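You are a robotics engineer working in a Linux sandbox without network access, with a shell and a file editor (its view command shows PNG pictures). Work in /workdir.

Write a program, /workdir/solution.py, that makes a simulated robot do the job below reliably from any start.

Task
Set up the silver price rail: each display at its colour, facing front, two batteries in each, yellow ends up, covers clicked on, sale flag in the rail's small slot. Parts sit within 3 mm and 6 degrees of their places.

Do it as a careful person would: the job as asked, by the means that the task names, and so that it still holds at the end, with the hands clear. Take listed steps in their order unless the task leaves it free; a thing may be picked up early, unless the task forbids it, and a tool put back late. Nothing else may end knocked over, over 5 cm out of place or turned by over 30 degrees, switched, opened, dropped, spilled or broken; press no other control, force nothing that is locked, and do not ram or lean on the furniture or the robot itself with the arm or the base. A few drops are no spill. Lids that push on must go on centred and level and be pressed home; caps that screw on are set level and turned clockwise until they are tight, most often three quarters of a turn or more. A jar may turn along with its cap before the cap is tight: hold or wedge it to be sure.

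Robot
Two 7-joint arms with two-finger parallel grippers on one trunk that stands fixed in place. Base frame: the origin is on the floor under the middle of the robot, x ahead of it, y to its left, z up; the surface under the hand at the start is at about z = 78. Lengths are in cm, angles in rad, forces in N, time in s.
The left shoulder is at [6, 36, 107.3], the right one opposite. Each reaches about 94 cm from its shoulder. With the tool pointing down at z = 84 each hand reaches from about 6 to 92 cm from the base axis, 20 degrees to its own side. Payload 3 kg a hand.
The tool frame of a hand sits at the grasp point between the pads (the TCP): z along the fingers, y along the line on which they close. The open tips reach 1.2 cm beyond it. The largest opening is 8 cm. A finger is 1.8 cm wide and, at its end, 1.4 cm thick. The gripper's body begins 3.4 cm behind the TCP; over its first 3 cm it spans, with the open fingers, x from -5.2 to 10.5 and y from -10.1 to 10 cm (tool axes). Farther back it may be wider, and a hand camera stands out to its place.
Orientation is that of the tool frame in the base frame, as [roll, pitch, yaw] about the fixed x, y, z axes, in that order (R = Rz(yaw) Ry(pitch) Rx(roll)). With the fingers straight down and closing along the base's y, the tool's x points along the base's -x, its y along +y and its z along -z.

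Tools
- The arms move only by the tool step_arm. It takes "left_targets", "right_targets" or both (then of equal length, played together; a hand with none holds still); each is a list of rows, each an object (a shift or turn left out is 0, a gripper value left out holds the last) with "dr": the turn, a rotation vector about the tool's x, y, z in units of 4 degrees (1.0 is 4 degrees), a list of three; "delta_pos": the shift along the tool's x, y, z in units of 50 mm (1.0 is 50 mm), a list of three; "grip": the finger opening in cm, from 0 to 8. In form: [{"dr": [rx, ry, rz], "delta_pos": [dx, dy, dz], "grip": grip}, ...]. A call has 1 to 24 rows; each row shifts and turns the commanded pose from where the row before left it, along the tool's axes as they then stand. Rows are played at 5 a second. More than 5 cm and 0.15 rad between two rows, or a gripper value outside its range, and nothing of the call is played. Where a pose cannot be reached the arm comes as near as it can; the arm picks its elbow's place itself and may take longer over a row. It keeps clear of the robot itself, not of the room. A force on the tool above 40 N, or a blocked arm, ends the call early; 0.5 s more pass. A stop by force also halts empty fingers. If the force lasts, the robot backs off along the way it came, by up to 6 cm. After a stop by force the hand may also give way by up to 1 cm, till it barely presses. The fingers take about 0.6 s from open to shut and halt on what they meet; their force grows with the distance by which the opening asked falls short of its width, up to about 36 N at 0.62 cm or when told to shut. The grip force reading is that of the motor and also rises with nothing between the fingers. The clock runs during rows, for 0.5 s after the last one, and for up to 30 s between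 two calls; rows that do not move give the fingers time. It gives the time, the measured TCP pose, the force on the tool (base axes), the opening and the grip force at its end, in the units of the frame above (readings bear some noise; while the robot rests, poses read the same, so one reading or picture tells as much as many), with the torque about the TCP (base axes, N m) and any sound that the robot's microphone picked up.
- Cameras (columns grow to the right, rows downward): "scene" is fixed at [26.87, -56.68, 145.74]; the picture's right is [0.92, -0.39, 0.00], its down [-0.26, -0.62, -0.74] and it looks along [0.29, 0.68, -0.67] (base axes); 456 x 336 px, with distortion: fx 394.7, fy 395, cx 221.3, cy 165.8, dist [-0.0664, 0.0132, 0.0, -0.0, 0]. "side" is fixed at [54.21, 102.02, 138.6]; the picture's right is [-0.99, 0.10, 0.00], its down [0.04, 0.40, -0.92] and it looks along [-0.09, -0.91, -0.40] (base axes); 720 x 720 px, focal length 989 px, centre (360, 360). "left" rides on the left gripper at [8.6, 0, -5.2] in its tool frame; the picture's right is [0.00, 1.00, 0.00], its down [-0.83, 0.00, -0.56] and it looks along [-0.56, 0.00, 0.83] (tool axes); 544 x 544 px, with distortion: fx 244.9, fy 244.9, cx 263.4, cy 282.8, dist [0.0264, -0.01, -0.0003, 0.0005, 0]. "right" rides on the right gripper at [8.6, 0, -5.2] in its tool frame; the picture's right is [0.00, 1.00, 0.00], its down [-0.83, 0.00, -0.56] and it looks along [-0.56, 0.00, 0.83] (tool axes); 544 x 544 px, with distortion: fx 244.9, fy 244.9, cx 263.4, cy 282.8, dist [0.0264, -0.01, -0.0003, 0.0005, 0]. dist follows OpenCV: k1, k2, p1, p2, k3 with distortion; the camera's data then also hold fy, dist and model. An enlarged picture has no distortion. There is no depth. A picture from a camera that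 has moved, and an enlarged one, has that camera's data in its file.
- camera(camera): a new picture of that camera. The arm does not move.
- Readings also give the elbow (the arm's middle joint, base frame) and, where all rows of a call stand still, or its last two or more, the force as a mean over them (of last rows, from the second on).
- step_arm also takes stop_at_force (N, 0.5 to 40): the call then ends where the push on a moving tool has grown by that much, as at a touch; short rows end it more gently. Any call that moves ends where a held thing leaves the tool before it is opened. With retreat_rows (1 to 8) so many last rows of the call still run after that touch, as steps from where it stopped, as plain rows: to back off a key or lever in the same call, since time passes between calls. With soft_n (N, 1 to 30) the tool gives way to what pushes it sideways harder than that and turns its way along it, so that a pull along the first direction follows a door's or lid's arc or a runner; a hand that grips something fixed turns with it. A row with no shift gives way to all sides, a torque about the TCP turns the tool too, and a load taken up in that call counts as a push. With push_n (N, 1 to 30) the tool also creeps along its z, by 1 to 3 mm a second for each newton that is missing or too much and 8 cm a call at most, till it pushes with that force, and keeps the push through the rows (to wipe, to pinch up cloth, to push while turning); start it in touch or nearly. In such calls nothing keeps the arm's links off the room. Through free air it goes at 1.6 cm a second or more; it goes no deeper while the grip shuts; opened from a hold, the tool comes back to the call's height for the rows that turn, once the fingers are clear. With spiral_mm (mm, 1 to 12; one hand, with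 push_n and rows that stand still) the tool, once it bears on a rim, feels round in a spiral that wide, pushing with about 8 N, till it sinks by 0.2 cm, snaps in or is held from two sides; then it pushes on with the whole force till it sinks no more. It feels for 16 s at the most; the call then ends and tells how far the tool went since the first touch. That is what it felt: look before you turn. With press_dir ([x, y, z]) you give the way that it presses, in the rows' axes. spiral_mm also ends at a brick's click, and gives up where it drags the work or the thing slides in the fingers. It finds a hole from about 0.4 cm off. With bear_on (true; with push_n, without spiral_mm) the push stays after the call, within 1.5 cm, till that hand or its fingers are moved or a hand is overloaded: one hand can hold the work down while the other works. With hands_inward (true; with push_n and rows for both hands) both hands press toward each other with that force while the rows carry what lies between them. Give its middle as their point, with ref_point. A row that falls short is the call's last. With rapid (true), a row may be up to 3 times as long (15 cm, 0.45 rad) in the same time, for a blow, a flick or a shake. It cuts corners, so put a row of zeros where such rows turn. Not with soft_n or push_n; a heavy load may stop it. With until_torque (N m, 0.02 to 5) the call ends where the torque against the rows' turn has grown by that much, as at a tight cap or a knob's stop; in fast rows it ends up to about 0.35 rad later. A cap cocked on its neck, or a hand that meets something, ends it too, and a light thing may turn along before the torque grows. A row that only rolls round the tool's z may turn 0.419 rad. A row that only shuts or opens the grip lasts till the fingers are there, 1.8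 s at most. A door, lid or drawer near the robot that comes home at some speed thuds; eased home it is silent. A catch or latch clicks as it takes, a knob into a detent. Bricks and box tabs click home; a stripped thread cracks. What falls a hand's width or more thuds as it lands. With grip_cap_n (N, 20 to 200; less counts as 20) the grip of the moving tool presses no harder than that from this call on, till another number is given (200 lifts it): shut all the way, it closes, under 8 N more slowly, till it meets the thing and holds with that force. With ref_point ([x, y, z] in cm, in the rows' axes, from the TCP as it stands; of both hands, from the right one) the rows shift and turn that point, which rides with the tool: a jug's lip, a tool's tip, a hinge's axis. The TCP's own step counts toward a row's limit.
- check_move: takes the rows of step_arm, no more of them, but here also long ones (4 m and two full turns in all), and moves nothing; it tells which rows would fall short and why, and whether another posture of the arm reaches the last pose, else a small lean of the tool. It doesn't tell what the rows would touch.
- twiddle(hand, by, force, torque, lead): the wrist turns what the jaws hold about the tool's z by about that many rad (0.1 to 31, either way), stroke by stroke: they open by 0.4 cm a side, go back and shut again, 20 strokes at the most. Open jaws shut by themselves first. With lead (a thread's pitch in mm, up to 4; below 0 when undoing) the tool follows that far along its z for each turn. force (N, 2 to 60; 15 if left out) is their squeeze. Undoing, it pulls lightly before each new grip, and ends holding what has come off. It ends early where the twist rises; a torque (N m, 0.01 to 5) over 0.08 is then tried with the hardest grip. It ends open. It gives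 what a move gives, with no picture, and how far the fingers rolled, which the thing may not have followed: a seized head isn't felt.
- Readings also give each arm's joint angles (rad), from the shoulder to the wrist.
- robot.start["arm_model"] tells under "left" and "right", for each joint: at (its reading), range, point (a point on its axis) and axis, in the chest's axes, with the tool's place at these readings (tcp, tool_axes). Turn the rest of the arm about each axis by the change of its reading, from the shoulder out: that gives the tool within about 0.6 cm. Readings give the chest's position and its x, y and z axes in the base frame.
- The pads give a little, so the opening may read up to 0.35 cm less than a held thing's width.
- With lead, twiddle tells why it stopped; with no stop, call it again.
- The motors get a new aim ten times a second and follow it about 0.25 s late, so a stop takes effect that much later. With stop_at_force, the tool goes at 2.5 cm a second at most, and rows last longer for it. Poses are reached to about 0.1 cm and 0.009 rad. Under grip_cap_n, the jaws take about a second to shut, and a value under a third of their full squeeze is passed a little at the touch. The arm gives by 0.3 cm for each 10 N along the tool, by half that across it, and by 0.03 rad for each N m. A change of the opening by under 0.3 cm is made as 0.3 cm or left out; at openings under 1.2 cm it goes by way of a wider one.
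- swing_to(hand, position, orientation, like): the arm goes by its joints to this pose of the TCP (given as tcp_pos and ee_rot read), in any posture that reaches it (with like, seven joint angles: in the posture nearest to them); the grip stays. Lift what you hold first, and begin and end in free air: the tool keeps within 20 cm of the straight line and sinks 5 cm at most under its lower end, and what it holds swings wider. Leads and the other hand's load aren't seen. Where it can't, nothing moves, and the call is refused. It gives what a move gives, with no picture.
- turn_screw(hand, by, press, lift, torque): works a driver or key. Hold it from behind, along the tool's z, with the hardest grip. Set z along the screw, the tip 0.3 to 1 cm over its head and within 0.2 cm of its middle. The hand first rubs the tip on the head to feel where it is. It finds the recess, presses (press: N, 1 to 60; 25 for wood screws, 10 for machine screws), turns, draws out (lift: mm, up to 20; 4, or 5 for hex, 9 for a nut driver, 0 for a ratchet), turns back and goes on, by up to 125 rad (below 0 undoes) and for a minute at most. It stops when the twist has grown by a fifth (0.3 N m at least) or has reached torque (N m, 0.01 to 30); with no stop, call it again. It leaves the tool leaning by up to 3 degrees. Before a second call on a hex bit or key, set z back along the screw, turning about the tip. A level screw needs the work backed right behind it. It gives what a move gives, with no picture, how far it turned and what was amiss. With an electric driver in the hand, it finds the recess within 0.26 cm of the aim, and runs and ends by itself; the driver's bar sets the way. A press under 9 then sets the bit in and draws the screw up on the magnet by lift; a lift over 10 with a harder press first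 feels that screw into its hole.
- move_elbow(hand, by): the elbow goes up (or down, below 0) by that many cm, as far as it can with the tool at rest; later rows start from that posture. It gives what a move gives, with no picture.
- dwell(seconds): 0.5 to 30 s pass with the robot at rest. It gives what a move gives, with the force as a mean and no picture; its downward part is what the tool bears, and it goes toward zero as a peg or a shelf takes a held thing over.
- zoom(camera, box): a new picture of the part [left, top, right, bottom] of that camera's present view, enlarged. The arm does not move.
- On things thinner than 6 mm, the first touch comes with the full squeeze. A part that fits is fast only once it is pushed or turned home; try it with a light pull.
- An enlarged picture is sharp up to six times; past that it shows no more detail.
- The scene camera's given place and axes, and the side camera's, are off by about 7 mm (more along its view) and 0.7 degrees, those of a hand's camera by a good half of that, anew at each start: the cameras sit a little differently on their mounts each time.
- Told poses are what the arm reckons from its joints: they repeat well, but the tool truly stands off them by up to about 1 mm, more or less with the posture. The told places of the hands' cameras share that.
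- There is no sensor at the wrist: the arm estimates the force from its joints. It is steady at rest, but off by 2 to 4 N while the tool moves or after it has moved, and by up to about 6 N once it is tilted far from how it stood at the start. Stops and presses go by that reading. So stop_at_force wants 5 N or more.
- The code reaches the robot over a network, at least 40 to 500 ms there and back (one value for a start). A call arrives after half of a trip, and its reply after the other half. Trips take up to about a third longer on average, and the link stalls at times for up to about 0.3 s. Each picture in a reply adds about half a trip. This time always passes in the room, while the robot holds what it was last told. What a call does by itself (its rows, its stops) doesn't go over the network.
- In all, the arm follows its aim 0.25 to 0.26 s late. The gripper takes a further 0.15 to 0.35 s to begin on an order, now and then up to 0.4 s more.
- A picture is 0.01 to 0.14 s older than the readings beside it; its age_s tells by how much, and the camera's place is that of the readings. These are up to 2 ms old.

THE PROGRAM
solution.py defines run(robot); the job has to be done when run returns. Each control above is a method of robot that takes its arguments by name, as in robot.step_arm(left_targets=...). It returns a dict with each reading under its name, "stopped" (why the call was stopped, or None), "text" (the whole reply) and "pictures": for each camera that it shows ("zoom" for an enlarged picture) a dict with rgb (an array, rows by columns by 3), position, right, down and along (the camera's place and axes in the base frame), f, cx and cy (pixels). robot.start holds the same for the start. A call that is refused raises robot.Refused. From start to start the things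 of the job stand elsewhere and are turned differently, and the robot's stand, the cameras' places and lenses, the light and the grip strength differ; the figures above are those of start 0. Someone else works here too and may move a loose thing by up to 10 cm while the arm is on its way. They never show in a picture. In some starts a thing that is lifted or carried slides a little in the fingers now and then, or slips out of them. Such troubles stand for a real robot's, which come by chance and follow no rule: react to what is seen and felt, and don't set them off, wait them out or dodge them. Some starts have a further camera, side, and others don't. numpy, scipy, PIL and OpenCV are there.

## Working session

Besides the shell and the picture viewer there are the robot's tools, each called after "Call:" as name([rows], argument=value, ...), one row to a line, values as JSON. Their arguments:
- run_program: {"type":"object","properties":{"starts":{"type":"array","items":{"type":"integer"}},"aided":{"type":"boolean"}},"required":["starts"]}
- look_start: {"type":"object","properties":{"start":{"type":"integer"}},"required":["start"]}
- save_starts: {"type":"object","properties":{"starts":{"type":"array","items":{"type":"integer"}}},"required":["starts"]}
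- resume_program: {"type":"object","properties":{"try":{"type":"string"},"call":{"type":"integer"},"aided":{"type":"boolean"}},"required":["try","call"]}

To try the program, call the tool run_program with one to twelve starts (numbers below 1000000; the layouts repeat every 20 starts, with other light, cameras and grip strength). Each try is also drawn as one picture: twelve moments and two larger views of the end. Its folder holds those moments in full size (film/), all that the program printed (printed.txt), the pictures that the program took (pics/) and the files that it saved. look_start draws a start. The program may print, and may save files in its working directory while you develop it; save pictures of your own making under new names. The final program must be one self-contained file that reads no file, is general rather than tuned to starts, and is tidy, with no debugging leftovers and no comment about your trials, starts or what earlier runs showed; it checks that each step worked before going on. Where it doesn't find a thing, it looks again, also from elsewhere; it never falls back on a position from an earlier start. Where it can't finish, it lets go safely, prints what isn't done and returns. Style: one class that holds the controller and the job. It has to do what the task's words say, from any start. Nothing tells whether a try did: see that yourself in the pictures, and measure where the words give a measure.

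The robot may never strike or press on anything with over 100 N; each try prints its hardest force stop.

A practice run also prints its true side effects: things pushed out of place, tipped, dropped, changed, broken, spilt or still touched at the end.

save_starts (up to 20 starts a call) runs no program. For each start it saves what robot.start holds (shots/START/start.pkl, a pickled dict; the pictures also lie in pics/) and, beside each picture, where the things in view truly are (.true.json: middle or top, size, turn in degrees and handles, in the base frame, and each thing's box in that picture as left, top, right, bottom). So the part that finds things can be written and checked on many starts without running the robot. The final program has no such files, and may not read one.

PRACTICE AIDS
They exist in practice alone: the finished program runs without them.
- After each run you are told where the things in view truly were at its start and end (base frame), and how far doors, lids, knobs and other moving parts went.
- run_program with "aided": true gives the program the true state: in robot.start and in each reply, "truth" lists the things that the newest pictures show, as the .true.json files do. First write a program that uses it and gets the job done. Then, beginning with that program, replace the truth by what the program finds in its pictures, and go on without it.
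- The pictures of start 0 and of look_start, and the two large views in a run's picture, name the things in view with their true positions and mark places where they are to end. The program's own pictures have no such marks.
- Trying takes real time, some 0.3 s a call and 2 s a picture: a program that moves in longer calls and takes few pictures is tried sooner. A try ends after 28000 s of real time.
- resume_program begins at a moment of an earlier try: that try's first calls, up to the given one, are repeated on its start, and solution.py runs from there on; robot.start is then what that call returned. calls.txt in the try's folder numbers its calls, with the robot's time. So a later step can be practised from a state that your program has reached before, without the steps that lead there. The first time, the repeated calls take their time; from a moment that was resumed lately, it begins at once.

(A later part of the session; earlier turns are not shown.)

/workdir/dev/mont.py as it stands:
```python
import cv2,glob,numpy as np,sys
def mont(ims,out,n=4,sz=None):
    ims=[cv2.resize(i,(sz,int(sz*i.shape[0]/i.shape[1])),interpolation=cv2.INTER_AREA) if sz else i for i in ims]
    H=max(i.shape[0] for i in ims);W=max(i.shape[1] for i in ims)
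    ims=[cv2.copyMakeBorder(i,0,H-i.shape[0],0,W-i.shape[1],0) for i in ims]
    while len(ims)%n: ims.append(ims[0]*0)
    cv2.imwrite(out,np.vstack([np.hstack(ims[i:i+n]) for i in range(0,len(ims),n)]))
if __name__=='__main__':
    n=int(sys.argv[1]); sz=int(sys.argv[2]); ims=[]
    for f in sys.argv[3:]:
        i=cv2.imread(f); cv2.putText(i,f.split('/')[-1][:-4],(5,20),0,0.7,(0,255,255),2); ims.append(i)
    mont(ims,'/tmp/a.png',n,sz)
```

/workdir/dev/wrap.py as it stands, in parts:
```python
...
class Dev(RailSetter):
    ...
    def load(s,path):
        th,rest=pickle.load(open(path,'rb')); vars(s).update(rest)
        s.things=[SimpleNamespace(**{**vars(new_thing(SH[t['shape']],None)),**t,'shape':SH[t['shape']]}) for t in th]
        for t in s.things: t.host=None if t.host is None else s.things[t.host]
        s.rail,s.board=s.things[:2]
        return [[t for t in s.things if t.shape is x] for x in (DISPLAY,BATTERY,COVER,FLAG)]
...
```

Call:
run_program(starts=[110,111,112,113,114,115,116,117,120,123,126,129], aided=false)

```text
start 110: the program ran to its end; ended at 701 s after 362 calls; force stops 0; side effects: none; picture: runs/048_start110/film.png
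truly, at the start (base frame, cm): price display middle [48.5, 19.1, 82.0], turned -90.0 degrees; battery middle [48.0, -1.0, 81.9], turned -90.0 degrees; battery middle [48.0, -5.5, 81.9], turned -90.0 degrees; price display middle [48.5, 7.7, 82.0], turned -90.0 degrees; battery middle [48.0, -10.0, 81.9], turned -90.0 degrees; battery middle [43.0, -1.0, 81.9], turned -90.0 degrees; price display middle [48.5, 30.5, 82.0], turned -90.0 degrees; battery middle [43.0, -5.5, 81.9], turned -90.0 degrees; battery middle [43.0, -10.0, 81.9], turned -90.0 degrees; sale flag middle [56.8, -8.5, 83.6], turned -90.0 degrees; battery cover middle [42.5, 19.1, 80.4], turned -90.0 degrees; battery cover middle [42.5, 7.7, 80.4], turned -90.0 degrees; battery cover middle [41.4, 31.8, 80.4], turned 88.0 degrees; parts board middle [50.3, 11.5, 79.6], turned -90.0 degrees; price rail middle [57.5, 16.0, 80.9], turned -90.0 degrees; delivery note middle [69.4, -5.0, 78.0], turned -95.0 degrees
truly, at the end (base frame, cm): price display middle [57.5, 28.5, 84.4], turned -90.0 degrees; battery middle [57.6, 26.5, 86.6], turned -88.0 degrees; battery middle [57.5, 16.5, 86.6], turned -48.0 degrees; price display middle [57.5, 18.5, 84.4], turned -90.0 degrees; battery middle [57.5, 6.5, 86.6], turned -46.0 degrees; battery middle [57.6, 30.5, 86.6], turned -45.0 degrees; price display middle [57.5, 8.5, 84.4], turned -90.0 degrees; battery middle [57.6, 20.5, 86.6], turned -126.0 degrees; battery middle [57.4, 10.5, 86.6], turned -45.0 degrees; sale flag middle [57.5, 1.0, 85.8], turned -90.0 degrees; battery cover middle [57.5, 18.5, 88.2], turned -90.0 degrees; battery cover middle [57.5, 8.5, 88.2], turned -90.0 degrees; battery cover middle [57.5, 28.5, 88.2], turned 90.0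 degrees
truly, parts that move: right bench drawer slides from 0 (shut) to 380 (open) mm: 0 at the start, 0 to 0 on the way, 0 at the end
dL1; dL1; dL1; bL1; bL1; bL1; bL0 not yet SLIP@157 z92.29 refind battery@158 True [42.34 -4.84 82.75] up0.87 eNone; bR1; bL1; bL1; cL1; cL1; cL1; sL1; The price rail is set up.
real 2026 cpu 148 pics 128

start 111: the program ran to its end; ended at 548 s after 315 calls; force stops 0; side effects: none; picture: runs/048_start111/film.png
truly, at the start (base frame, cm): price display middle [43.5, 14.1, 82.0], turned -90.0 degrees; battery middle [43.0, -6.0, 81.9], turned -90.0 degrees; battery middle [43.0, -10.5, 81.9], turned -90.0 degrees; price display middle [43.5, 2.7, 82.0], turned -90.0 degrees; battery middle [43.0, -15.0, 81.9], turned -90.0 degrees; battery middle [38.0, -6.0, 81.9], turned -90.0 degrees; price display middle [43.5, 25.5, 82.0], turned -90.0 degrees; battery middle [38.0, -10.5, 81.9], turned -90.0 degrees; battery middle [38.0, -15.0, 81.9], turned -90.0 degrees; sale flag middle [51.8, -13.5, 83.6], turned -90.0 degrees; battery cover middle [37.5, 14.1, 80.4], turned -90.0 degrees; battery cover middle [37.5, 2.7, 80.4], turned -90.0 degrees; battery cover middle [37.5, 25.5, 80.4], turned -90.0 degrees; parts board middle [45.3, 6.5, 79.6], turned -90.0 degrees; price rail middle [52.5, 11.0, 80.9], turned -90.0 degrees; delivery note middle [64.4, -10.0, 78.0], turned -95.0 degrees
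truly, at the end (base frame, cm): price display middle [52.5, 23.5, 84.4], turned -90.0 degrees; battery middle [52.5, 21.5, 86.6], turned -90.0 degrees; battery middle [52.5, 11.5, 86.6], turned -46.0 degrees; price display middle [52.5, 13.5, 84.4], turned -90.0 degrees; battery middle [52.5, 1.5, 86.6], turned -45.0 degrees; battery middle [52.5, 25.5, 86.6], turned -45.0 degrees; price display middle [52.5, 3.5, 84.4], turned -90.0 degrees; battery middle [52.5, 15.5, 86.6], turned -46.0 degrees; battery middle [52.5, 5.5, 86.6], turned -46.0 degrees; sale flag middle [52.5, -4.0, 85.8], turned -91.0 degrees; battery cover middle [52.5, 13.5, 88.2], turned -90.0 degrees; battery cover middle [52.5, 3.5, 88.2], turned -90.0 degrees; battery cover middle [52.5, 23.5, 88.2], turned -90.0 degrees
truly, parts that move: right bench drawer slides from 0 (shut) to 380 (open) mm: 0 at the start, 0 to 0 on the way, 0 at the end
dR1; dL1; dL1; bL1; bL2; bL1; bL1; bL1; bL1; cL1; cL1; cL1; sL1; The price rail is set up.
real 1825 cpu 114 pics 110

start 112: the program ran to its end; ended at 499 s after 316 calls; force stops 0; side effects: none; picture: runs/048_start112/film.png
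truly, at the start (base frame, cm): price display middle [48.5, 9.1, 82.0], turned -90.0 degrees; battery middle [48.0, -11.0, 81.9], turned -90.0 degrees; battery middle [48.0, -15.5, 81.9], turned -90.0 degrees; price display middle [48.5, -2.3, 82.0], turned -90.0 degrees; battery middle [48.0, -20.0, 81.9], turned -90.0 degrees; battery middle [43.0, -11.0, 81.9], turned -90.0 degrees; price display middle [48.5, 20.5, 82.0], turned -90.0 degrees; battery middle [43.0, -15.5, 81.9], turned -90.0 degrees; battery middle [43.0, -20.0, 81.9], turned -90.0 degrees; sale flag middle [56.8, -18.5, 83.6], turned -90.0 degrees; battery cover middle [41.1, 8.3, 80.4], turned 115.0 degrees; battery cover middle [42.5, -2.3, 80.4], turned -90.0 degrees; battery cover middle [42.5, 20.5, 80.4], turned -90.0 degrees; delivery note middle [69.4, -15.0, 78.0], turned -95.0 degrees; crumpled paper middle [68.1, -0.5, 79.6]; spray bottle trigger middle [84.8, 7.1, 100.5], turned to -0.0 degrees (shut 0.0, open 20.0)
truly, at the end (base frame, cm): price display middle [57.5, 18.5, 84.4], turned -90.0 degrees; battery middle [57.5, 16.5, 86.6], turned -45.0 degrees; battery middle [57.6, 6.4, 86.6], turned -45.0 degrees; price display middle [57.5, 8.5, 84.4], turned -90.0 degrees; battery middle [57.5, -3.5, 86.6], turned -90.0 degrees; battery middle [57.5, 20.5, 86.6], turned -45.0 degrees; price display middle [57.5, -1.5, 84.4], turned -90.0 degrees; battery middle [57.5, 10.5, 86.6], turned -45.0 degrees; battery middle [57.6, 0.5, 86.6], turned -90.0 degrees; sale flag middle [57.5, -9.0, 85.8], turned -90.0 degrees; battery cover middle [57.5, 8.5, 88.2], turned 90.0 degrees; battery cover middle [57.5, -1.5, 88.2], turned -90.0 degrees; battery cover middle [57.5, 18.5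, 88.2], turned -90.0 degrees
truly, parts that move: spray bottle trigger turns from 0 (shut) to 20 (open) degrees: -0 at the start, -0 to -0 on the way, -0 at the end; right bench drawer slides from 0 (shut) to 380 (open) mm: 0 at the start, 0 to 0 on the way, 0 at the end
dR1; dR1; dR1; bR1; bR1; bR1; bR1; bR1; bL1; cL1; cL1; cL1; sR1; The price rail is set up.
real 1682 cpu 112 pics 110

start 113: the program ran to its end; ended at 499 s after 309 calls; force stops 0; side effects: none; picture: runs/048_start113/film.png
truly, at the start (base frame, cm): price display middle [43.5, 14.1, 82.0], turned -90.0 degrees; battery middle [43.0, -6.0, 81.9], turned -90.0 degrees; battery middle [43.0, -10.5, 81.9], turned -90.0 degrees; price display middle [43.5, 2.7, 82.0], turned -90.0 degrees; battery middle [43.0, -15.0, 81.9], turned -90.0 degrees; battery middle [38.0, -6.0, 81.9], turned -90.0 degrees; price display middle [43.5, 25.5, 82.0], turned -90.0 degrees; battery middle [38.0, -10.5, 81.9], turned -90.0 degrees; battery middle [38.0, -15.0, 81.9], turned -90.0 degrees; sale flag middle [51.8, -13.5, 83.6], turned -90.0 degrees; battery cover middle [37.5, 14.1, 80.4], turned -90.0 degrees; battery cover middle [37.5, 2.7, 80.4], turned -90.0 degrees; battery cover middle [36.1, 27.3, 80.4], turned -176.0 degrees; parts board middle [45.3, 6.5, 79.6], turned -90.0 degrees; price rail middle [52.5, 11.0, 80.9], turned -90.0 degrees; crumpled paper middle [63.1, 4.5, 79.6]
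truly, at the end (base frame, cm): price display middle [52.5, 23.5, 84.4], turned -90.0 degrees; battery middle [52.5, 21.5, 86.6], turned -90.0 degrees; battery middle [52.5, 11.4, 86.6], turned -45.0 degrees; price display middle [52.5, 13.4, 84.4], turned -90.0 degrees; battery middle [52.5, 1.5, 86.6], turned -45.0 degrees; battery middle [52.5, 25.5, 86.6], turned -40.0 degrees; price display middle [52.5, 3.4, 84.4], turned -90.0 degrees; battery middle [52.5, 15.4, 86.6], turned -45.0 degrees; battery middle [52.4, 5.4, 86.6], turned -45.0 degrees; sale flag middle [52.5, -4.0, 85.8], turned -90.0 degrees; battery cover middle [52.5, 13.4, 88.2], turned -90.0 degrees; battery cover middle [52.5, 3.4, 88.2], turned -90.0 degrees; battery cover middle [52.5, 23.5, 88.2], turned 90.0 degrees
truly, parts that move: right bench drawer slides from 0 (shut) to 380 (open) mm: 0 at the start, 0 to 0 on the way, 0 at the end
dR1; dL1; dL1 slid 0.5; bL1; bL1; bL1; bL1; bL1; bL1; cL1; cL1; cL1; sL1 slid 0.7; The price rail is set up.
real 1631 cpu 111 pics 108

start 114: the program ran to its end; ended at 548 s after 219 calls; force stops 0; side effects: none; picture: runs/048_start114/film.png
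truly, at the start (base frame, cm): price display middle [63.5, 9.1, 82.0], turned -90.0 degrees; battery middle [63.0, -11.0, 81.9], turned -90.0 degrees; battery middle [63.0, -15.5, 81.9], turned -90.0 degrees; price display middle [63.5, -2.3, 82.0], turned -90.0 degrees; battery middle [63.0, -20.0, 81.9], turned -90.0 degrees; battery middle [58.0, -11.0, 81.9], turned -90.0 degrees; price display middle [63.5, 20.5, 82.0], turned -90.0 degrees; battery middle [58.0, -15.5, 81.9], turned -90.0 degrees; battery middle [58.0, -20.0, 81.9], turned -90.0 degrees; sale flag middle [71.8, -18.5, 83.6], turned -90.0 degrees; battery cover middle [55.6, 7.8, 80.4], turned -55.0 degrees; battery cover middle [57.5, -2.3, 80.4], turned -90.0 degrees; battery cover middle [57.5, 20.5, 80.4], turned -90.0 degrees; parts board middle [65.3, 1.5, 79.6], turned -90.0 degrees; price rail middle [72.5, 6.0, 80.9], turned -90.0 degrees
truly, at the end (base frame, cm): price display middle [72.5, 8.5, 84.4], turned -90.0 degrees; battery middle [63.0, -11.0, 81.9], turned -90.0 degrees; battery middle [63.0, -15.5, 81.9], turned -90.0 degrees; price display middle [72.5, -1.5, 84.4], turned -90.0 degrees; battery middle [63.0, -20.0, 81.9], turned -90.0 degrees; battery middle [58.0, -11.0, 81.9], turned -90.0 degrees; price display middle [63.5, 20.5, 82.0], turned -90.0 degrees; battery middle [58.0, -15.5, 81.9], turned -90.0 degrees; battery middle [58.0, -20.0, 81.9], turned -90.0 degrees; sale flag middle [71.8, -18.5, 83.6], turned -90.0 degrees; battery cover middle [55.6, 7.8, 80.4], turned -55.0 degrees; battery cover middle [57.5, -2.3, 80.4], turned -90.0 degrees; battery cover middle [57.5, 20.5, 80.4], turned -90.0 degrees
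truly, parts that move: right bench drawer slides from 0 (shut) to 380 (open) mm: 0 at the start, 0 to 0 on the way, 0 at the end
dR1 nofit dis M38 0.55 nofit dis M39 0.55 nofit dis M42 0.56 nofit dis M43 0.56 nofit dis M46 0.55 nofit dis M47 0.55 nofit dis M50 0.53 nofit dis M51 0.53 nofit dis M54 0.54 nofit dis M55 0.54; dL1 nofit dis M60 0.59 nofit dis M61 0.59 nofit dis M64 0.59 nofit dis M65 0.59 nofit dis M68 0.59 nofit dis M69 0.59 nofit dis M72 0.58 nofit dis M73 0.58; nofit dis M76 0.24 nograsp@70 swing_to@127 refind display@70 False [63.46  5.15 81.86] up1.00 eNone
Stopped: a display was lost. Not fitted: display, sale flag, battery, battery, battery, battery, battery, battery, cover, cover, cover.
nofit dis M76 0.24 nograsp@70 swing_to@127 refind display@70 False [63.46  5.15 81.86] up1.00 eNone real 1476 cpu 188 pics 94

start 115: the program ran to its end; ended at 518 s after 313 calls; force stops 0; side effects: none; picture: runs/048_start115/film.png
truly, at the start (base frame, cm): price display middle [58.5, 9.1, 82.0], turned -90.0 degrees; battery middle [58.0, -11.0, 81.9], turned -90.0 degrees; battery middle [58.0, -15.5, 81.9], turned -90.0 degrees; price display middle [58.5, -2.3, 82.0], turned -90.0 degrees; battery middle [58.0, -20.0, 81.9], turned -90.0 degrees; battery middle [53.0, -11.0, 81.9], turned -90.0 degrees; price display middle [58.5, 20.5, 82.0], turned -90.0 degrees; battery middle [53.0, -15.5, 81.9], turned -90.0 degrees; battery middle [53.0, -20.0, 81.9], turned -90.0 degrees; sale flag middle [66.8, -18.5, 83.6], turned -90.0 degrees; battery cover middle [52.5, 9.1, 80.4], turned -90.0 degrees; battery cover middle [52.5, -2.3, 80.4], turned -90.0 degrees; battery cover middle [52.5, 20.5, 80.4], turned -90.0 degrees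; parts board middle [60.3, 1.5, 79.6], turned -90.0 degrees; price rail middle [67.5, 6.0, 80.9], turned -90.0 degrees; delivery note middle [79.4, -15.0, 78.0], turned -95.0 degrees
truly, at the end (base frame, cm): price display middle [67.5, 18.5, 84.4], turned -90.0 degrees; battery middle [67.5, 16.5, 86.6], turned -90.0 degrees; battery middle [67.5, 6.5, 86.6], turned -91.0 degrees; price display middle [67.5, 8.5, 84.4], turned -90.0 degrees; battery middle [67.5, -3.5, 86.6], turned -79.0 degrees; battery middle [67.5, 20.5, 86.6], turned -45.0 degrees; price display middle [67.5, -1.5, 84.4], turned -90.0 degrees; battery middle [67.5, 10.5, 86.6], turned -46.0 degrees; battery middle [67.6, 0.4, 86.6], turned -91.0 degrees; sale flag middle [67.5, -9.0, 85.8], turned -90.0 degrees; battery cover middle [67.5, 8.5, 88.2], turned -90.0 degrees; battery cover middle [67.5, -1.5, 88.2], turned -90.0 degrees; battery cover middle [67.5, 18.5, 88.2], turned -90.0 degrees
truly, parts that move: right bench drawer slides from 0 (shut) to 380 (open) mm: 0 at the start, 0 to 0 on the way, 0 at the end
dL1; dL1; dL1; bR1; bR1; bR1; bL1; bL1; bL1; cL1; cL1; cL1; sR1; The price rail is set up.
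real 1735 cpu 108 pics 106

start 116: the program ran to its end; ended at 549 s after 312 calls; force stops 0; side effects: none; picture: runs/048_start116/film.png
truly, at the start (base frame, cm): price display middle [58.5, 14.1, 82.0], turned -90.0 degrees; battery middle [58.0, -6.0, 81.9], turned -90.0 degrees; battery middle [58.0, -10.5, 81.9], turned -90.0 degrees; price display middle [58.5, 2.7, 82.0], turned -90.0 degrees; battery middle [58.0, -15.0, 81.9], turned -90.0 degrees; battery middle [53.0, -6.0, 81.9], turned -90.0 degrees; price display middle [58.5, 25.5, 82.0], turned -90.0 degrees; battery middle [53.0, -10.5, 81.9], turned -90.0 degrees; battery middle [53.0, -15.0, 81.9], turned -90.0 degrees; sale flag middle [66.8, -13.5, 83.6], turned -90.0 degrees; battery cover middle [52.5, 14.1, 80.4], turned -90.0 degrees; battery cover middle [52.5, 2.7, 80.4], turned -90.0 degrees; battery cover middle [52.5, 25.5, 80.4], turned -90.0 degrees; price rail middle [67.5, 11.0, 80.9], turned -90.0 degrees; parts board middle [60.3, 6.5, 79.6], turned -90.0 degrees; sponge middle [79.0, 15.5, 79.6]
truly, at the end (base frame, cm): price display middle [67.5, 23.5, 84.4], turned -90.0 degrees; battery middle [67.4, 21.5, 86.6], turned -90.0 degrees; battery middle [67.5, 11.5, 86.6], turned -45.0 degrees; price display middle [67.5, 13.5, 84.4], turned -90.0 degrees; battery middle [67.5, 1.5, 86.6], turned -45.0 degrees; battery middle [67.5, 25.5, 86.6], turned -45.0 degrees; price display middle [67.5, 3.5, 84.4], turned -90.0 degrees; battery middle [67.5, 15.5, 86.6], turned -46.0 degrees; battery middle [67.5, 5.5, 86.6], turned -46.0 degrees; sale flag middle [67.5, -4.0, 85.8], turned -90.0 degrees; battery cover middle [67.5, 13.5, 88.2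], turned -90.0 degrees; battery cover middle [67.5, 3.5, 88.2], turned -90.0 degrees; battery cover middle [67.5, 23.5, 88.2], turned -90.0 degrees
dL1; dL1; dL1; bL1; bL1; bL1; bL1; bL1; bL1; cL1; cL1; cL1; sR1; The price rail is set up.
real 1812 cpu 113 pics 108

start 117: the program ran to its end; ended at 504 s after 314 calls; force stops 0; side effects: none; picture: runs/048_start117/film.png
truly, at the start (base frame, cm): price display middle [48.5, 14.1, 82.0], turned -90.0 degrees; battery middle [48.0, -6.0, 81.9], turned -90.0 degrees; battery middle [48.0, -10.5, 81.9], turned -90.0 degrees; price display middle [48.5, 2.7, 82.0], turned -90.0 degrees; battery middle [48.0, -15.0, 81.9], turned -90.0 degrees; battery middle [43.0, -6.0, 81.9], turned -90.0 degrees; price display middle [48.5, 25.5, 82.0], turned -90.0 degrees; battery middle [43.0, -10.5, 81.9], turned -90.0 degrees; battery middle [43.0, -15.0, 81.9], turned -90.0 degrees; sale flag middle [56.8, -13.5, 83.6], turned -90.0 degrees; battery cover middle [42.5, 14.1, 80.4], turned -90.0 degrees; battery cover middle [42.5, 2.7, 80.4], turned -90.0 degrees; battery cover middle [42.5, 25.5, 80.4], turned -90.0 degrees; delivery note middle [69.4, -10.0, 78.0], turned -95.0 degrees; crumpled paper middle [68.1, 4.4, 79.6]; price rail middle [57.5, 11.0, 80.9], turned -90.0 degrees
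truly, at the end (base frame, cm): price display middle [57.5, 23.5, 84.4], turned -90.0 degrees; battery middle [57.5, 21.5, 86.6], turned -91.0 degrees; battery middle [57.5, 11.5, 86.6], turned -44.0 degrees; price display middle [57.5, 13.5, 84.4], turned -90.0 degrees; battery middle [57.5, 1.5, 86.6], turned -45.0 degrees; battery middle [57.5, 25.5, 86.6], turned -46.0 degrees; price display middle [57.5, 3.5, 84.4], turned -90.0 degrees; battery middle [57.5, 15.5, 86.6], turned -46.0 degrees; battery middle [57.5, 5.5, 86.6], turned -45.0 degrees; sale flag middle [57.5, -4.0, 85.8], turned -90.0 degrees; battery cover middle [57.5, 13.5, 88.2], turned -90.0 degrees; battery cover middle [57.5, 3.5, 88.2], turned -90.0 degrees; battery cover middle [57.5, 23.5, 88.2], turned -90.0 degrees
truly, parts that move: right bench drawer slides from 0 (shut) to 380 (open) mm: 0 at the start, 0 to 0 on the way, 0 at the end
dR1; dL1; dL1; bL1; bL1; bL1; bL1; bL1; bL1; cL1; cL1; cL1; sL1; The price rail is set up.
real 1718 cpu 112 pics 109

start 120: the program ran to its end; ended at 517 s after 217 calls; force stops 0; side effects: none; picture: runs/048_start120/film.png
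truly, at the start (base frame, cm): price display middle [53.5, 4.1, 82.0], turned -90.0 degrees; battery middle [53.0, -16.0, 81.9], turned -90.0 degrees; battery middle [53.0, -20.5, 81.9], turned -90.0 degrees; price display middle [53.5, -7.3, 82.0], turned -90.0 degrees; battery middle [53.0, -25.0, 81.9], turned -90.0 degrees; battery middle [48.0, -16.0, 81.9], turned -90.0 degrees; price display middle [53.5, 15.5, 82.0], turned -90.0 degrees; battery middle [48.0, -20.5, 81.9], turned -90.0 degrees; battery middle [48.0, -25.0, 81.9], turned -90.0 degrees; sale flag middle [61.8, -23.5, 83.6], turned -90.0 degrees; battery cover middle [47.5, 4.1, 80.4], turned -90.0 degrees; battery cover middle [46.1, -10.5, 80.4], turned 142.0 degrees; battery cover middle [47.5, 15.5, 80.4], turned -90.0 degrees; parts board middle [55.2, -3.5, 79.6], turned -90.0 degrees; delivery note middle [74.4, -20.0, 78.0], turned -95.0 degrees; price rail middle [62.5, 1.0, 80.9], turned -90.0 degrees
truly, at the end (base frame, cm): price display middle [62.5, 3.5, 84.4], turned -90.0 degrees; battery middle [53.0, -16.0, 81.9], turned -90.0 degrees; battery middle [53.0, -20.5, 81.9], turned -90.0 degrees; price display middle [62.5, -6.5, 84.4], turned -90.0 degrees; battery middle [53.0, -25.0, 81.9], turned -90.0 degrees; battery middle [48.0, -16.0, 81.9], turned -90.0 degrees; price display middle [53.5, 15.5, 82.0], turned -90.0 degrees; battery middle [48.0, -20.5, 81.9], turned -90.0 degrees; battery middle [48.0, -25.0, 81.9], turned -90.0 degrees; sale flag middle [61.8, -23.5, 83.6], turned -90.0 degrees; battery cover middle [47.5, 4.1, 80.4], turned -90.0 degrees; battery cover middle [46.1, -10.5, 80.4], turned 142.0 degrees; battery cover middle [47.5, 15.5, 80.4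], turned -90.0 degrees
truly, parts that move: right bench drawer slides from 0 (shut) to 380 (open) mm: 0 at the start, 0 to 0 on the way, 0 at the end
dR1 nofit dis M38 0.56 nofit dis M39 0.56 nofit dis M42 0.56 nofit dis M43 0.56 nofit dis M46 0.57 nofit dis M47 0.57 nofit dis M50 0.56 nofit dis M51 0.55; dR1 nofit dis M56 0.57 nofit dis M57 0.57 nofit dis M60 0.57 nofit dis M61 0.57 nofit dis M64 0.56 nofit dis M65 0.56 nofit dis M68 0.59 nofit dis M69 0.59; nofit dis M72 0.22 nograsp@67 swing_to@145 swing_to@161 swing_to@189 refind display@67 False [53.52  8.3  81.9 ] up1.00 eNone
Stopped: a display was lost. Not fitted: display, sale flag, battery, battery, battery, battery, battery, battery, cover, cover, cover.
nofit dis M72 0.22 nograsp@67 swing_to@145 swing_to@161 swing_to@189 refind display@67 False [53.52  8.3  81.9 ] up1.00 eNone real 1434 cpu 186 pics 93

start 123: the program ran to its end; ended at 1285 s after 577 calls; force stops 0; side effects: wj hood0 on the floor; picture: runs/048_start123/film.png
truly, at the start (base frame, cm): price display middle [48.5, 4.1, 82.0], turned -90.0 degrees; battery middle [48.0, -16.0, 81.9], turned -90.0 degrees; battery middle [48.0, -20.5, 81.9], turned -90.0 degrees; price display middle [48.5, -7.3, 82.0], turned -90.0 degrees; battery middle [48.0, -25.0, 81.9], turned -90.0 degrees; battery middle [43.0, -16.0, 81.9], turned -90.0 degrees; price display middle [48.5, 15.5, 82.0], turned -90.0 degrees; battery middle [43.0, -20.5, 81.9], turned -90.0 degrees; battery middle [43.0, -25.0, 81.9], turned -90.0 degrees; sale flag middle [56.8, -23.5, 83.6], turned -90.0 degrees; battery cover middle [44.1, 1.8, 80.4], turned 104.0 degrees; battery cover middle [44.2, -9.9, 80.4], turned 87.0 degrees;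 battery cover middle [42.5, 15.5, 80.4], turned -90.0 degrees; delivery note middle [69.4, -20.0, 78.0], turned -95.0 degrees; crumpled paper middle [68.1, -5.6, 79.6]; ink pad middle [83.4, -21.0, 78.8], turned 0.0 degrees
truly, at the end (base frame, cm): 
truly, parts that move: right bench drawer slides from 0 (shut) to 380 (open) mm: 0 at the start, 0 to 0 on the way, 0 at the end
dR1; dR1; dR1; bR1; bR1 slid 1.6 nofit bat M90 0.58 nofit bat M91 0.58; bR1; bR1; bR1; bR1; cR1; cR0 not yet SLIP@241 z89.4 heard thud, thud, thud@242 swing_to@250 refind cover@242 True [ 43.15 -33.16  78.62] up-0.24 eNone; cR1; cR0 not yet nograsp@316 refind cover@317 True [ 41.36 -19.77  79.58] up-0.56 eNone; cR0 not yet NOPLAN shove@329 [ 39.85 -23.04]>[ 44.7  -22.04] r z[ 0.  0. -1.] refind cover@337 True [34.97 -7.57 78.64] up-0.36 eNone; cR0 not yet NOPLAN shove@349 [31.08 -4.18]>[33.36 -3.06] r z[ 0.  0. -1.] refind cover@357 True [ 41.4  -19.63  79.81] up-0.48 eNone; cR0 not yet NOPLAN shove@369 [ 39.91 -16.36]>[ 46.02 -19.  ] r z[ 0.  0. -1.] refind cover@377 True [ 55.51 -33.39  78.44] up-0.49 eNone; cR0 not yet NOPLAN shove@389 [ 52.15 -36.69]>[ 51.26 -34.46] r z[ 0.  0. -1.] swing_to@403 refind cover@397 True [ 64.65 -45.53  79.72] up-0.47 eNone; cR0 not yet nofit cov M170 0.49 nograsp@413 refind cover@413 True [34.93 -7.34 78.75] up-0.42 eNone; cR0 not yet NOPLAN shove@449 [31.03 -3.95]>[33.32 -2.84] r z[ 0.  0. -1.] refind cover@457 True [ 45.47 -14.94  79.79] up-0.43 eNone; cR0 not yet NOPLAN shove@469 [ 50.87 -14.95]>[ 46.67 -14.95] r z[ 0.  0. -1.] refind cover@477 True [ 41.04 -20.95  82.68] up-0.51 eNone; cR0 not yet nograsp@508 refind cover@509 True [34.85 -9.04 78.68] up-0.46 eNone; cR0 not yet NOPLAN shove@523 [ 30.96 -12.43]>[ 33.24 -13.54] r z[ 0.  0. -1.] refind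 cover@531 True [ 41.31 -20.68  79.79] up-0.58 eNone; cR0 not yet NOPLAN shove@555 [ 39.82 -17.41]>[ 45.93 -20.06] r z[ 0.  0. -1.] refind cover@563 True [ 41.37 -22.67  79.57] up-0.56 eNone; Stopped: a cover could not be brought home. Not fitted: sale flag, cover.
real 3068 cpu 389 pics 209

start 126: the program ran to its end; ended at 541 s after 307 calls; force stops 0; side effects: none; picture: runs/048_start126/film.png
truly, at the start (base frame, cm): price display middle [48.5, 19.1, 82.0], turned -90.0 degrees; battery middle [48.0, -1.0, 81.9], turned -90.0 degrees; battery middle [48.0, -5.5, 81.9], turned -90.0 degrees; price display middle [48.5, 7.7, 82.0], turned -90.0 degrees; battery middle [48.0, -10.0, 81.9], turned -90.0 degrees; battery middle [43.0, -1.0, 81.9], turned -90.0 degrees; price display middle [48.5, 30.5, 82.0], turned -90.0 degrees; battery middle [43.0, -5.5, 81.9], turned -90.0 degrees; battery middle [43.0, -10.0, 81.9], turned -90.0 degrees; sale flag middle [56.8, -8.5, 83.6], turned -90.0 degrees; battery cover middle [40.9, 21.1, 80.4], turned -26.0 degrees; battery cover middle [43.1, 6.1, 80.4], turned -108.0 degrees; battery cover middle [42.5, 30.5, 80.4], turned -90.0 degrees; spray bottle trigger middle [84.8, 17.1, 100.5], turned to -0.0 degrees (shut 0.0, open 20.0); crumpled paper middle [68.1, 9.5, 79.6]; price rail middle [57.5, 16.0, 80.9], turned -90.0 degrees
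truly, at the end (base frame, cm): price display middle [57.5, 28.5, 84.4], turned -90.0 degrees; battery middle [57.5, 26.5, 86.6], turned -90.0 degrees; battery middle [57.5, 16.5, 86.6], turned -44.0 degrees; price display middle [57.5, 18.5, 84.4], turned -90.0 degrees; battery middle [57.5, 6.5, 86.6], turned -45.0 degrees; battery middle [57.4, 30.6, 86.6], turned -45.0 degrees; price display middle [57.5, 8.5, 84.4], turned -90.0 degrees; battery middle [57.5, 20.4, 86.6], turned -46.0 degrees; battery middle [57.4, 10.5, 86.6], turned -45.0 degrees; sale flag middle [57.5, 1.0, 85.8], turned -90.0 degrees; battery cover middle [57.5, 18.5, 88.2], turned -90.0 degrees; battery cover middle [57.5, 8.5, 88.2], turned -90.0 degrees; battery cover middle [57.5, 28.5, 88.2], turned -90.0 degrees
truly, parts that move: spray bottle trigger turns from 0 (shut) to 20 (open) degrees: -0 at the start, -0 to -0 on the way, -0 at the end; right bench drawer slides from 0 (shut) to 380 (open) mm: 0 at the start, 0 to 0 on the way, 0 at the end
dL1; dL1; dL1; bL1; bL1; bL1; bL1; bL1; bL1; cL1; cL1; cL1; sL1; The price rail is set up.
real 1685 cpu 112 pics 109

start 129: the program ran to its end; ended at 573 s after 308 calls; force stops 0; side effects: none; picture: runs/048_start129/film.png
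truly, at the start (base frame, cm): price display middle [58.5, 4.1, 82.0], turned -90.0 degrees; battery middle [58.0, -16.0, 81.9], turned -90.0 degrees; battery middle [58.0, -20.5, 81.9], turned -90.0 degrees; price display middle [58.5, -7.3, 82.0], turned -90.0 degrees; battery middle [58.0, -25.0, 81.9], turned -90.0 degrees; battery middle [53.0, -16.0, 81.9], turned -90.0 degrees; price display middle [58.5, 15.5, 82.0], turned -90.0 degrees; battery middle [53.0, -20.5, 81.9], turned -90.0 degrees; battery middle [53.0, -25.0, 81.9], turned -90.0 degrees; sale flag middle [66.8, -23.5, 83.6], turned -90.0 degrees; battery cover middle [52.5, 4.1, 80.4], turned -90.0 degrees; battery cover middle [52.5, -7.3, 80.4], turned -90.0 degrees; battery cover middle [51.0, 16.1, 80.4], turned 151.0 degrees; parts board middle [60.2, -3.5, 79.6], turned -90.0 degrees; price rail middle [67.5, 1.0, 80.9], turned -90.0 degrees; delivery note middle [79.4, -20.0, 78.0], turned -95.0 degrees
truly, at the end (base frame, cm): price display middle [67.5, 13.4, 84.4], turned -90.0 degrees; battery middle [67.5, 11.5, 86.6], turned -91.0 degrees; battery middle [67.5, 1.5, 86.6], turned -97.0 degrees; price display middle [67.5, 3.5, 84.4], turned -90.0 degrees; battery middle [67.5, -8.6, 86.6], turned -90.0 degrees; battery middle [67.5, 15.5, 86.6], turned -46.0 degrees; price display middle [67.5, -6.6, 84.4], turned -90.0 degrees; battery middle [67.5, 5.5, 86.6], turned -90.0 degrees; battery middle [67.6, -4.6, 86.6], turned -90.0 degrees; sale flag middle [67.4, -14.0, 85.8], turned -90.0 degrees; battery cover middle [67.5, 3.5, 88.2], turned -90.0 degrees; battery cover middle [67.5, -6.6, 88.2], turned -90.0 degrees; battery cover middle [67.5, 13.4, 88.2], turned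 90.0 degrees
truly, parts that move: right bench drawer slides from 0 (shut) to 380 (open) mm: 0 at the start, 0 to 0 on the way, 0 at the end
dR1; dL1; dL1; bR1; bR1; bR1; bR1; bL1; bL1; cL1; cL1; cL1; sR1; The price rail is set up.
real 1781 cpu 109 pics 105
```

```bash
cd /workdir/dev; for s in 114 120; do grep -v "^  step" ../runs/048_start$s/log.txt | sed -n '24,48p' | cut -c1-170; echo; done; python3 - <<'E'
import pickle
for s in (114,120,129,116):
    V,M,W=pickle.load(open(f'/workdir/runs/048_start{s}/log.pkl','rb'))[:3]
    m=M[45]; print(s,[(round(float(t[2])),t[3][:3,3].round(1).tolist()) for t in m['things'] if t[1]=='display'],W)
E
```

```text
CAL True [array([ 0.27,  0.05, -0.66,  0.61,  0.09, -0.07]), array([-0.17,  0.03,  1.04, -0.18, -0.41, -0.17])] [None, None]
   M23 display  [4, 16, 6, 18] r 0.63 moved [-0.    0.02  0.04 -0.13  0.15  0.03] err None 
   M24 display  [4, 16, 6, 18] r 0.60 moved [-0.02 -0.01 -0.    0.19  0.24 -0.2 ] err None 
   M25 display  [4, 16, 6, 18] r 0.53 moved [ 0.02  0.04  0.07  0.3  -0.4  -0.16] err None 
   M26 sale flag  [4, 16, 6, 18] r 0.60 moved [ 0.06  0.05  0.08  0.16 -1.88 -0.56] err None 
   M27 battery  [4, 16, 6, 18] r 0.75 moved [-0.03 -0.    0.1   0.12 -0.18 -0.43] err None 
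   M28 battery  [4, 16, 6, 18] r 0.72 moved [ 0.02 -0.    0.02  0.38 -0.48  0.08] err None 
   M29 battery  [4, 16, 6, 18] r 0.65 moved [-0.    0.03  0.03 -0.34 -0.39  0.11] err None 
   M30 battery  [4, 16, 6, 18] r 0.63 moved [-0.01  0.08  0.16 -0.01  0.08  0.75] err None 
   M31 battery  [4, 16, 6, 18] r 0.64 moved [-0.   -0.01  0.04  0.12 -0.07 -0.46] err None 
   M32 battery  [4, 16, 6, 18] r 0.64 moved [-0.02  0.04  0.13 -0.04 -0.   -0.97] err None 
   M33 cover  [4, 16, 6, 18] r 0.89 moved [ 0.01  0.02  0.    0.74 -0.89  0.36] err None 
   M34 cover  [4, 16, 6, 18] r 0.84 moved [ 0.02 -0.02 -0.03  0.05 -0.64 -0.07] err None 
   M35 cover  [4, 16, 6, 18] r 0.77 moved [ 0.03  0.05 -0.08  0.11 -0.35 -0.07] err None 
FIT display [63.4  -2.24 81.83] call 24 r passes 0 at [0.  0.  1.3] way [ 0.  0. -1.] cl [-1.  0.  0.] c 0.0
   M36 display  [26] r 0.59 moved [ 0.05  0.03  0.02 -0.35 -0.05  0.36] err None 
   M37 display  [28] r 0.61 moved [-0.01  0.01  0.    0.16 -0.03 -0.1 ] err None 
   M38 display HELD [33] r 0.55 FAIL 
   M39 display HELD [33] r 0.55 FAIL 
   M40 display HELD [33] r 0.55 moved [ 0.01 -0.07 -0.02  0.14 -0.04  0.27] err None [-0.04  0.03  1.36]
   M41 rail  [33] r 0.69 moved [ 0.03  0.02 -0.01  0.   -0.02  0.01] err None 
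   M42 display HELD [37] r 0.56 FAIL 
   M43 display HELD [37] r 0.56 FAIL 
   M44 display HELD [37] r 0.56 moved [-0.    0.   -0.    0.09  0.02  0.06] err None [-0.04  0.03  1.36]
   M45 rail  [33, 37] r 0.65 moved [-0.    0.01  0.01 -0.02 -0.01 -0.01] err None 

CAL True [array([ 0.15, -0.  , -0.41,  0.49,  0.13,  0.4 ]), array([-0.14,  0.2 ,  0.35,  0.04, -0.31,  1.13])] [None, None]
   M23 display  [4, 16, 6, 18] r 0.64 moved [-0.03 -0.    0.05  0.28  0.4   0.06] err None 
   M24 display  [4, 16, 6, 18] r 0.61 moved [-0.02 -0.01 -0.09  0.13  0.46 -0.08] err None 
   M25 display  [4, 16, 6, 18] r 0.52 moved [-0.01  0.15  0.1  -0.01  0.72  0.13] err None 
   M26 sale flag  [4, 16, 6, 18] r 0.58 moved [ 0.11 -0.04  0.09  0.15 -1.89 -0.3 ] err None 
   M27 battery  [4, 16, 6, 18] r 0.75 moved [-0.    0.01  0.07 -0.22 -0.27  0.74] err None 
   M28 battery  [4, 16, 6, 18] r 0.72 moved [-0.04  0.01  0.02 -0.17 -0.11  0.18] err None 
   M29 battery  [4, 16, 6, 18] r 0.65 moved [-0.01 -0.01  0.06 -0.31 -0.13  0.11] err None 
   M30 battery  [4, 16, 6, 18] r 0.64 moved [ 0.02  0.    0.   -0.03 -0.15  0.72] err None 
   M31 battery  [4, 16, 6, 18] r 0.64 moved [-0.02  0.06  0.12 -0.25 -0.15  0.3 ] err None 
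   M32 battery  [4, 16, 6, 18] r 0.63 moved [-0.01  0.    0.   -0.03 -0.07 -0.46] err None 
   M33 cover  [4, 16, 6, 18] r 0.89 moved [ 0.01 -0.02 -0.03 -0.25 -0.08  0.07] err None 
   M34 cover  [4, 16, 6, 18] r 0.86 moved [ 0.01  0.06 -0.09  0.18  0.03  0.2 ] err None 
   M35 cover  [4, 16, 6, 18] r 0.81 moved [-0.03  0.03  0.03  0.13 -0.37  0.13] err None 
FIT display [53.48 -7.29 81.96] call 24 r passes 0 at [0.  0.  1.3] way [ 0.  0. -1.] cl [-1.  0.  0.] c 0.0
   M36 display  [26] r 0.62 moved [ 0.01 -0.04  0.11 -0.66 -0.24 -0.02] err None 
   M37 display  [28] r 0.60 moved [ 0.04  0.05 -0.05  0.25 -0.08  0.08] err None 
   M38 display HELD [33] r 0.56 FAIL 
   M39 display HELD [33] r 0.56 FAIL 
   M40 display HELD [33] r 0.56 moved [ 0.04  0.08  0.01  0.26 -0.06 -0.17] err None [-0.    0.02  1.3 ]
   M41 rail  [33] r 0.70 moved [-0.05  0.01 -0.    0.01 -0.02 -0.  ] err None 
   M42 display HELD [37] r 0.56 FAIL 
   M43 display HELD [37] r 0.56 FAIL 
   M44 display HELD [37] r 0.56 moved [ 0.   -0.   -0.   -0.01  0.06 -0.  ] err None [0.   0.02 1.3 ]
   M45 rail  [33, 37] r 0.66 moved [ 0.    0.   -0.01  0.01 -0.02  0.05] err None 

114 [(337, [72.5, -1.3, 86.9]), (137, [63.4, 9.1, 81.9]), (21, [63.5, 5.1, 81.9])] {'left': array([126.38052 , 123.058044, 117.40431 ], dtype=float32), 'right': array([122.81215, 120.44112, 116.30184], dtype=float32)}
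120 [(337, [62.5, -6.4, 87.1]), (137, [53.5, 4.1, 81.9]), (21, [53.5, 8.3, 81.9])] {'left': array([154.96112, 154.11746, 145.04306], dtype=float32), 'right': array([132.97293, 136.51515, 135.56679], dtype=float32)}
129 [(338, [67.4, -6.4, 84.2]), (137, [58.4, -7.3, 81.9]), (21, [58.4, 4.1, 81.9])] {'left': array([137.5328 , 135.3383 , 136.07338], dtype=float32), 'right': array([137.01187, 136.88449, 139.67424], dtype=float32)}
116 [(338, [67.4, 3.4, 84.4]), (137, [58.5, 2.6, 82.0]), (21, [58.5, 14.0, 82.0])] {'left': array([112.25916, 107.81784, 107.4883 ], dtype=float32), 'right': array([121.9057 , 120.91326, 122.18158], dtype=float32)}
```

View /workdir/runs/048_start120/film.png

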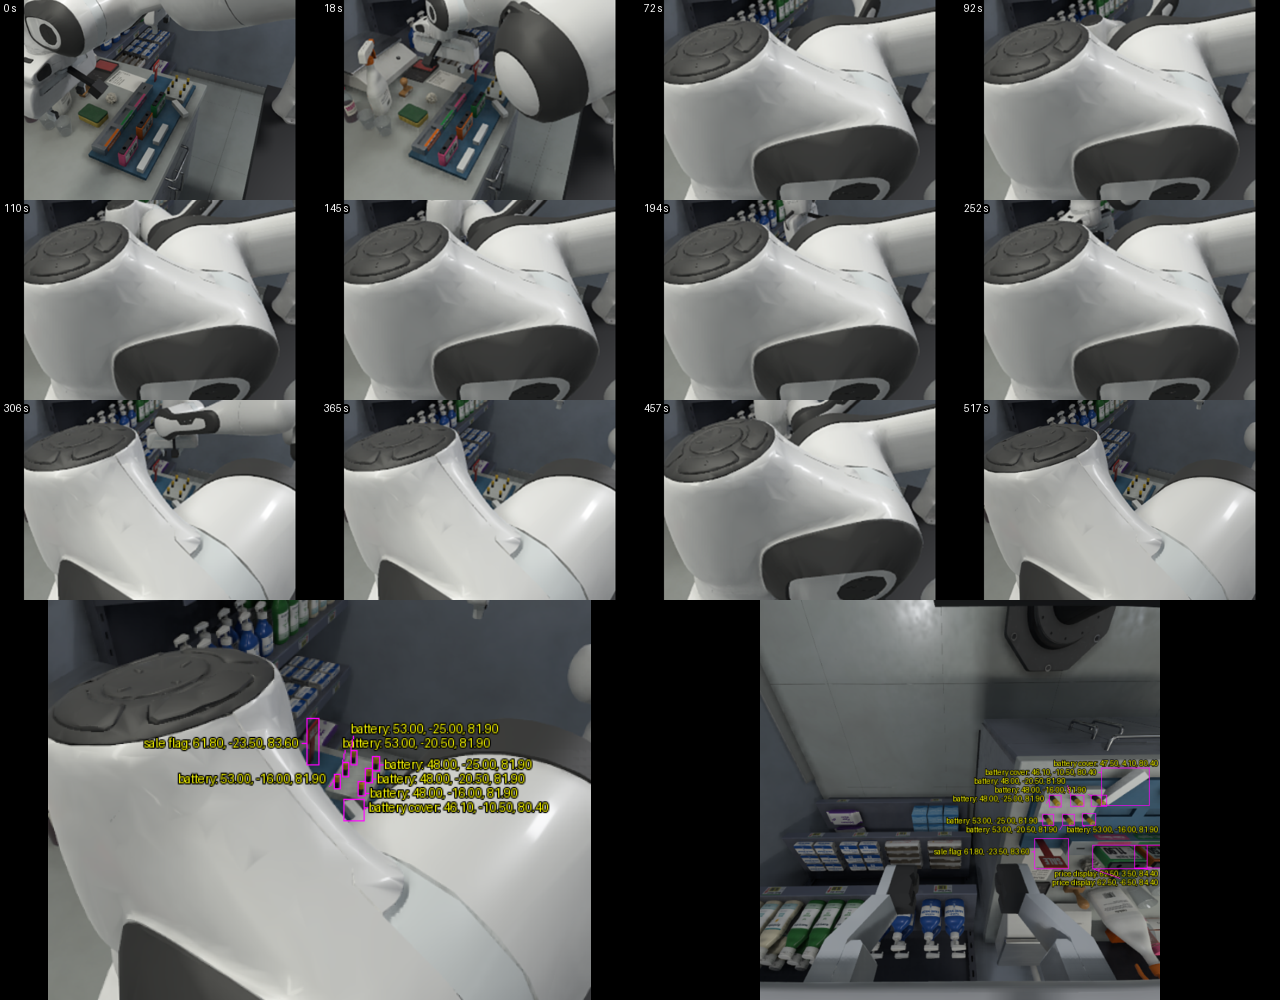

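```bash
cd /workdir/dev; grep -E "cover +\[[0-9]+, [0-9]+, [0-9]+, [0-9]+\]" ../runs/048_start123/log.txt | cut -c1-75; grep -E "step (23[6-9]|24[0-3]) " ../runs/048_start123/log.txt | cut -c1-200; K=$(grep -E "cover +\[[0-9]+, [0-9]+, [0-9]+, [0-9]+\]" ../runs/048_start123/log.txt | grep -v FAIL | sed -n '4,9p' | grep -oE "M[0-9]+" | tr -d M | sed 's/$/:1/' | paste -sd,); python3 t8.py 048_start123 $K
```

```text
   M33 cover  [4, 16, 6, 18] r 0.90 moved [-0.01 -0.05  0.01 -0.07  0.02  0
   M34 cover  [4, 16, 6, 18] r 0.88 moved [ 0.03 -0.03 -0.08  0.21 -0.5   0
   M35 cover  [4, 16, 6, 18] r 0.82 moved [-0.    0.02  0.01 -0.01 -0.46  0
   M146 cover  [248, 252, 254, 256] r 0.60 FAIL 
   M147 cover  [262, 264, 266, 268] r 0.55 FAIL 
   M148 cover  [274, 276, 278, 280] r 0.70 moved [-0.01 -0.01  0.02 -0.32 -
   M165 cover  [323, 325, 327, 329] r 0.72 moved [ 0.02 -0.02 -0.    0.13 -
   M166 cover  [343, 345, 347, 349] r 0.72 moved [ 0.01  0.03 -0.09  0.11  
   M167 cover  [363, 365, 367, 369] r 0.70 moved [ 0.   -0.04 -0.05 -0.15  
   M168 cover  [383, 385, 387, 389] r 0.69 moved [ 0.   -0.   -0.04 -0.45  
   M169 cover  [405, 407, 409, 411] r 0.68 moved [ 0.01  0.02 -0.   -0.14 -
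   M171 cover  [419, 421, 423, 425] r 0.63 FAIL 
   M172 cover  [431, 433, 435, 437] r 0.67 FAIL 
   M173 cover  [443, 445, 447, 449] r 0.72 moved [ 0.03  0.   -0.13 -0.85  
   M174 cover  [463, 465, 467, 469] r 0.75 moved [-0.09  0.   -0.02  1.45 -
   M175 cover  [483, 485, 487, 489] r 0.67 FAIL 
   M176 cover  [495, 497, 499, 501] r 0.69 moved [-0.02  0.02 -0.04  0.31  
   M179 cover  [517, 519, 521, 523] r 0.70 moved [-0.04  0.01  0.03 -0.54  
   M180 cover  [537, 539, 541, 543] r 0.66 FAIL 
   M181 cover  [549, 551, 553, 555] r 0.69 moved [-0.09 -0.06 -0.1  -0.63  
   M182 cover  [569, 571, 573, 575] r 0.72 moved [ 0.02 -0.1  -0.   -0.05 -
  step 237 r 3 [44.13, 1.64, 82.98] F [0.4, 0.9, -0.9] w 4.25 q [-0.3  0.7  1.   2.2 -1.   0.8 -0.4]  
  step 239 r 7 [44.07, 1.7, 81.07] F [0.6, 0.8, -0.7] w 4.25 q [-0.2  0.8  1.   2.2 -1.   0.8 -0.4]  
  step 240 r 1 [44.06, 1.7, 81.06] F [0.6, 1.0, -0.9] w 2.14 q [-0.2  0.8  1.   2.2 -1.   0.8 -0.4]  
  step 241 r 8 [44.07, 1.77, 89.4] F [0.5, 0.4, 0.1] w 0.0 q [-0.4  0.6  1.2  2.2 -0.8  0.9 -0.5] ght hand): the held thing left the tool; the comma 
  step 242 r 1 [44.12, 1.77, 92.0] F [0.2, 0.6, -0.9] w 0.0 q [-0.5  0.6  1.3  2.2 -0.8  0.9 -0.5]  thud, thud, thud
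  step 243 r 16 [47.78, 1.82, 101.76] F [0.4, 1.7, -1.2] w 0.0 q [-0.3  0.4  1.1  1.9 -0.2  1.3  0.9]  
cover r 0.77 {4: (22, np.float64(1.0))}
cover r 0.67 {4: (9, np.float64(1.0))}
cover r 0.62 {5: (36, np.float64(0.55)), 4: (18, np.float64(1.0))}
cover r 0.63 {4: (18, np.float64(1.0))}
cover r 0.63 {4: (18, np.float64(1.0))}
cover r 0.74 {4: (18, np.float64(1.0))}
```

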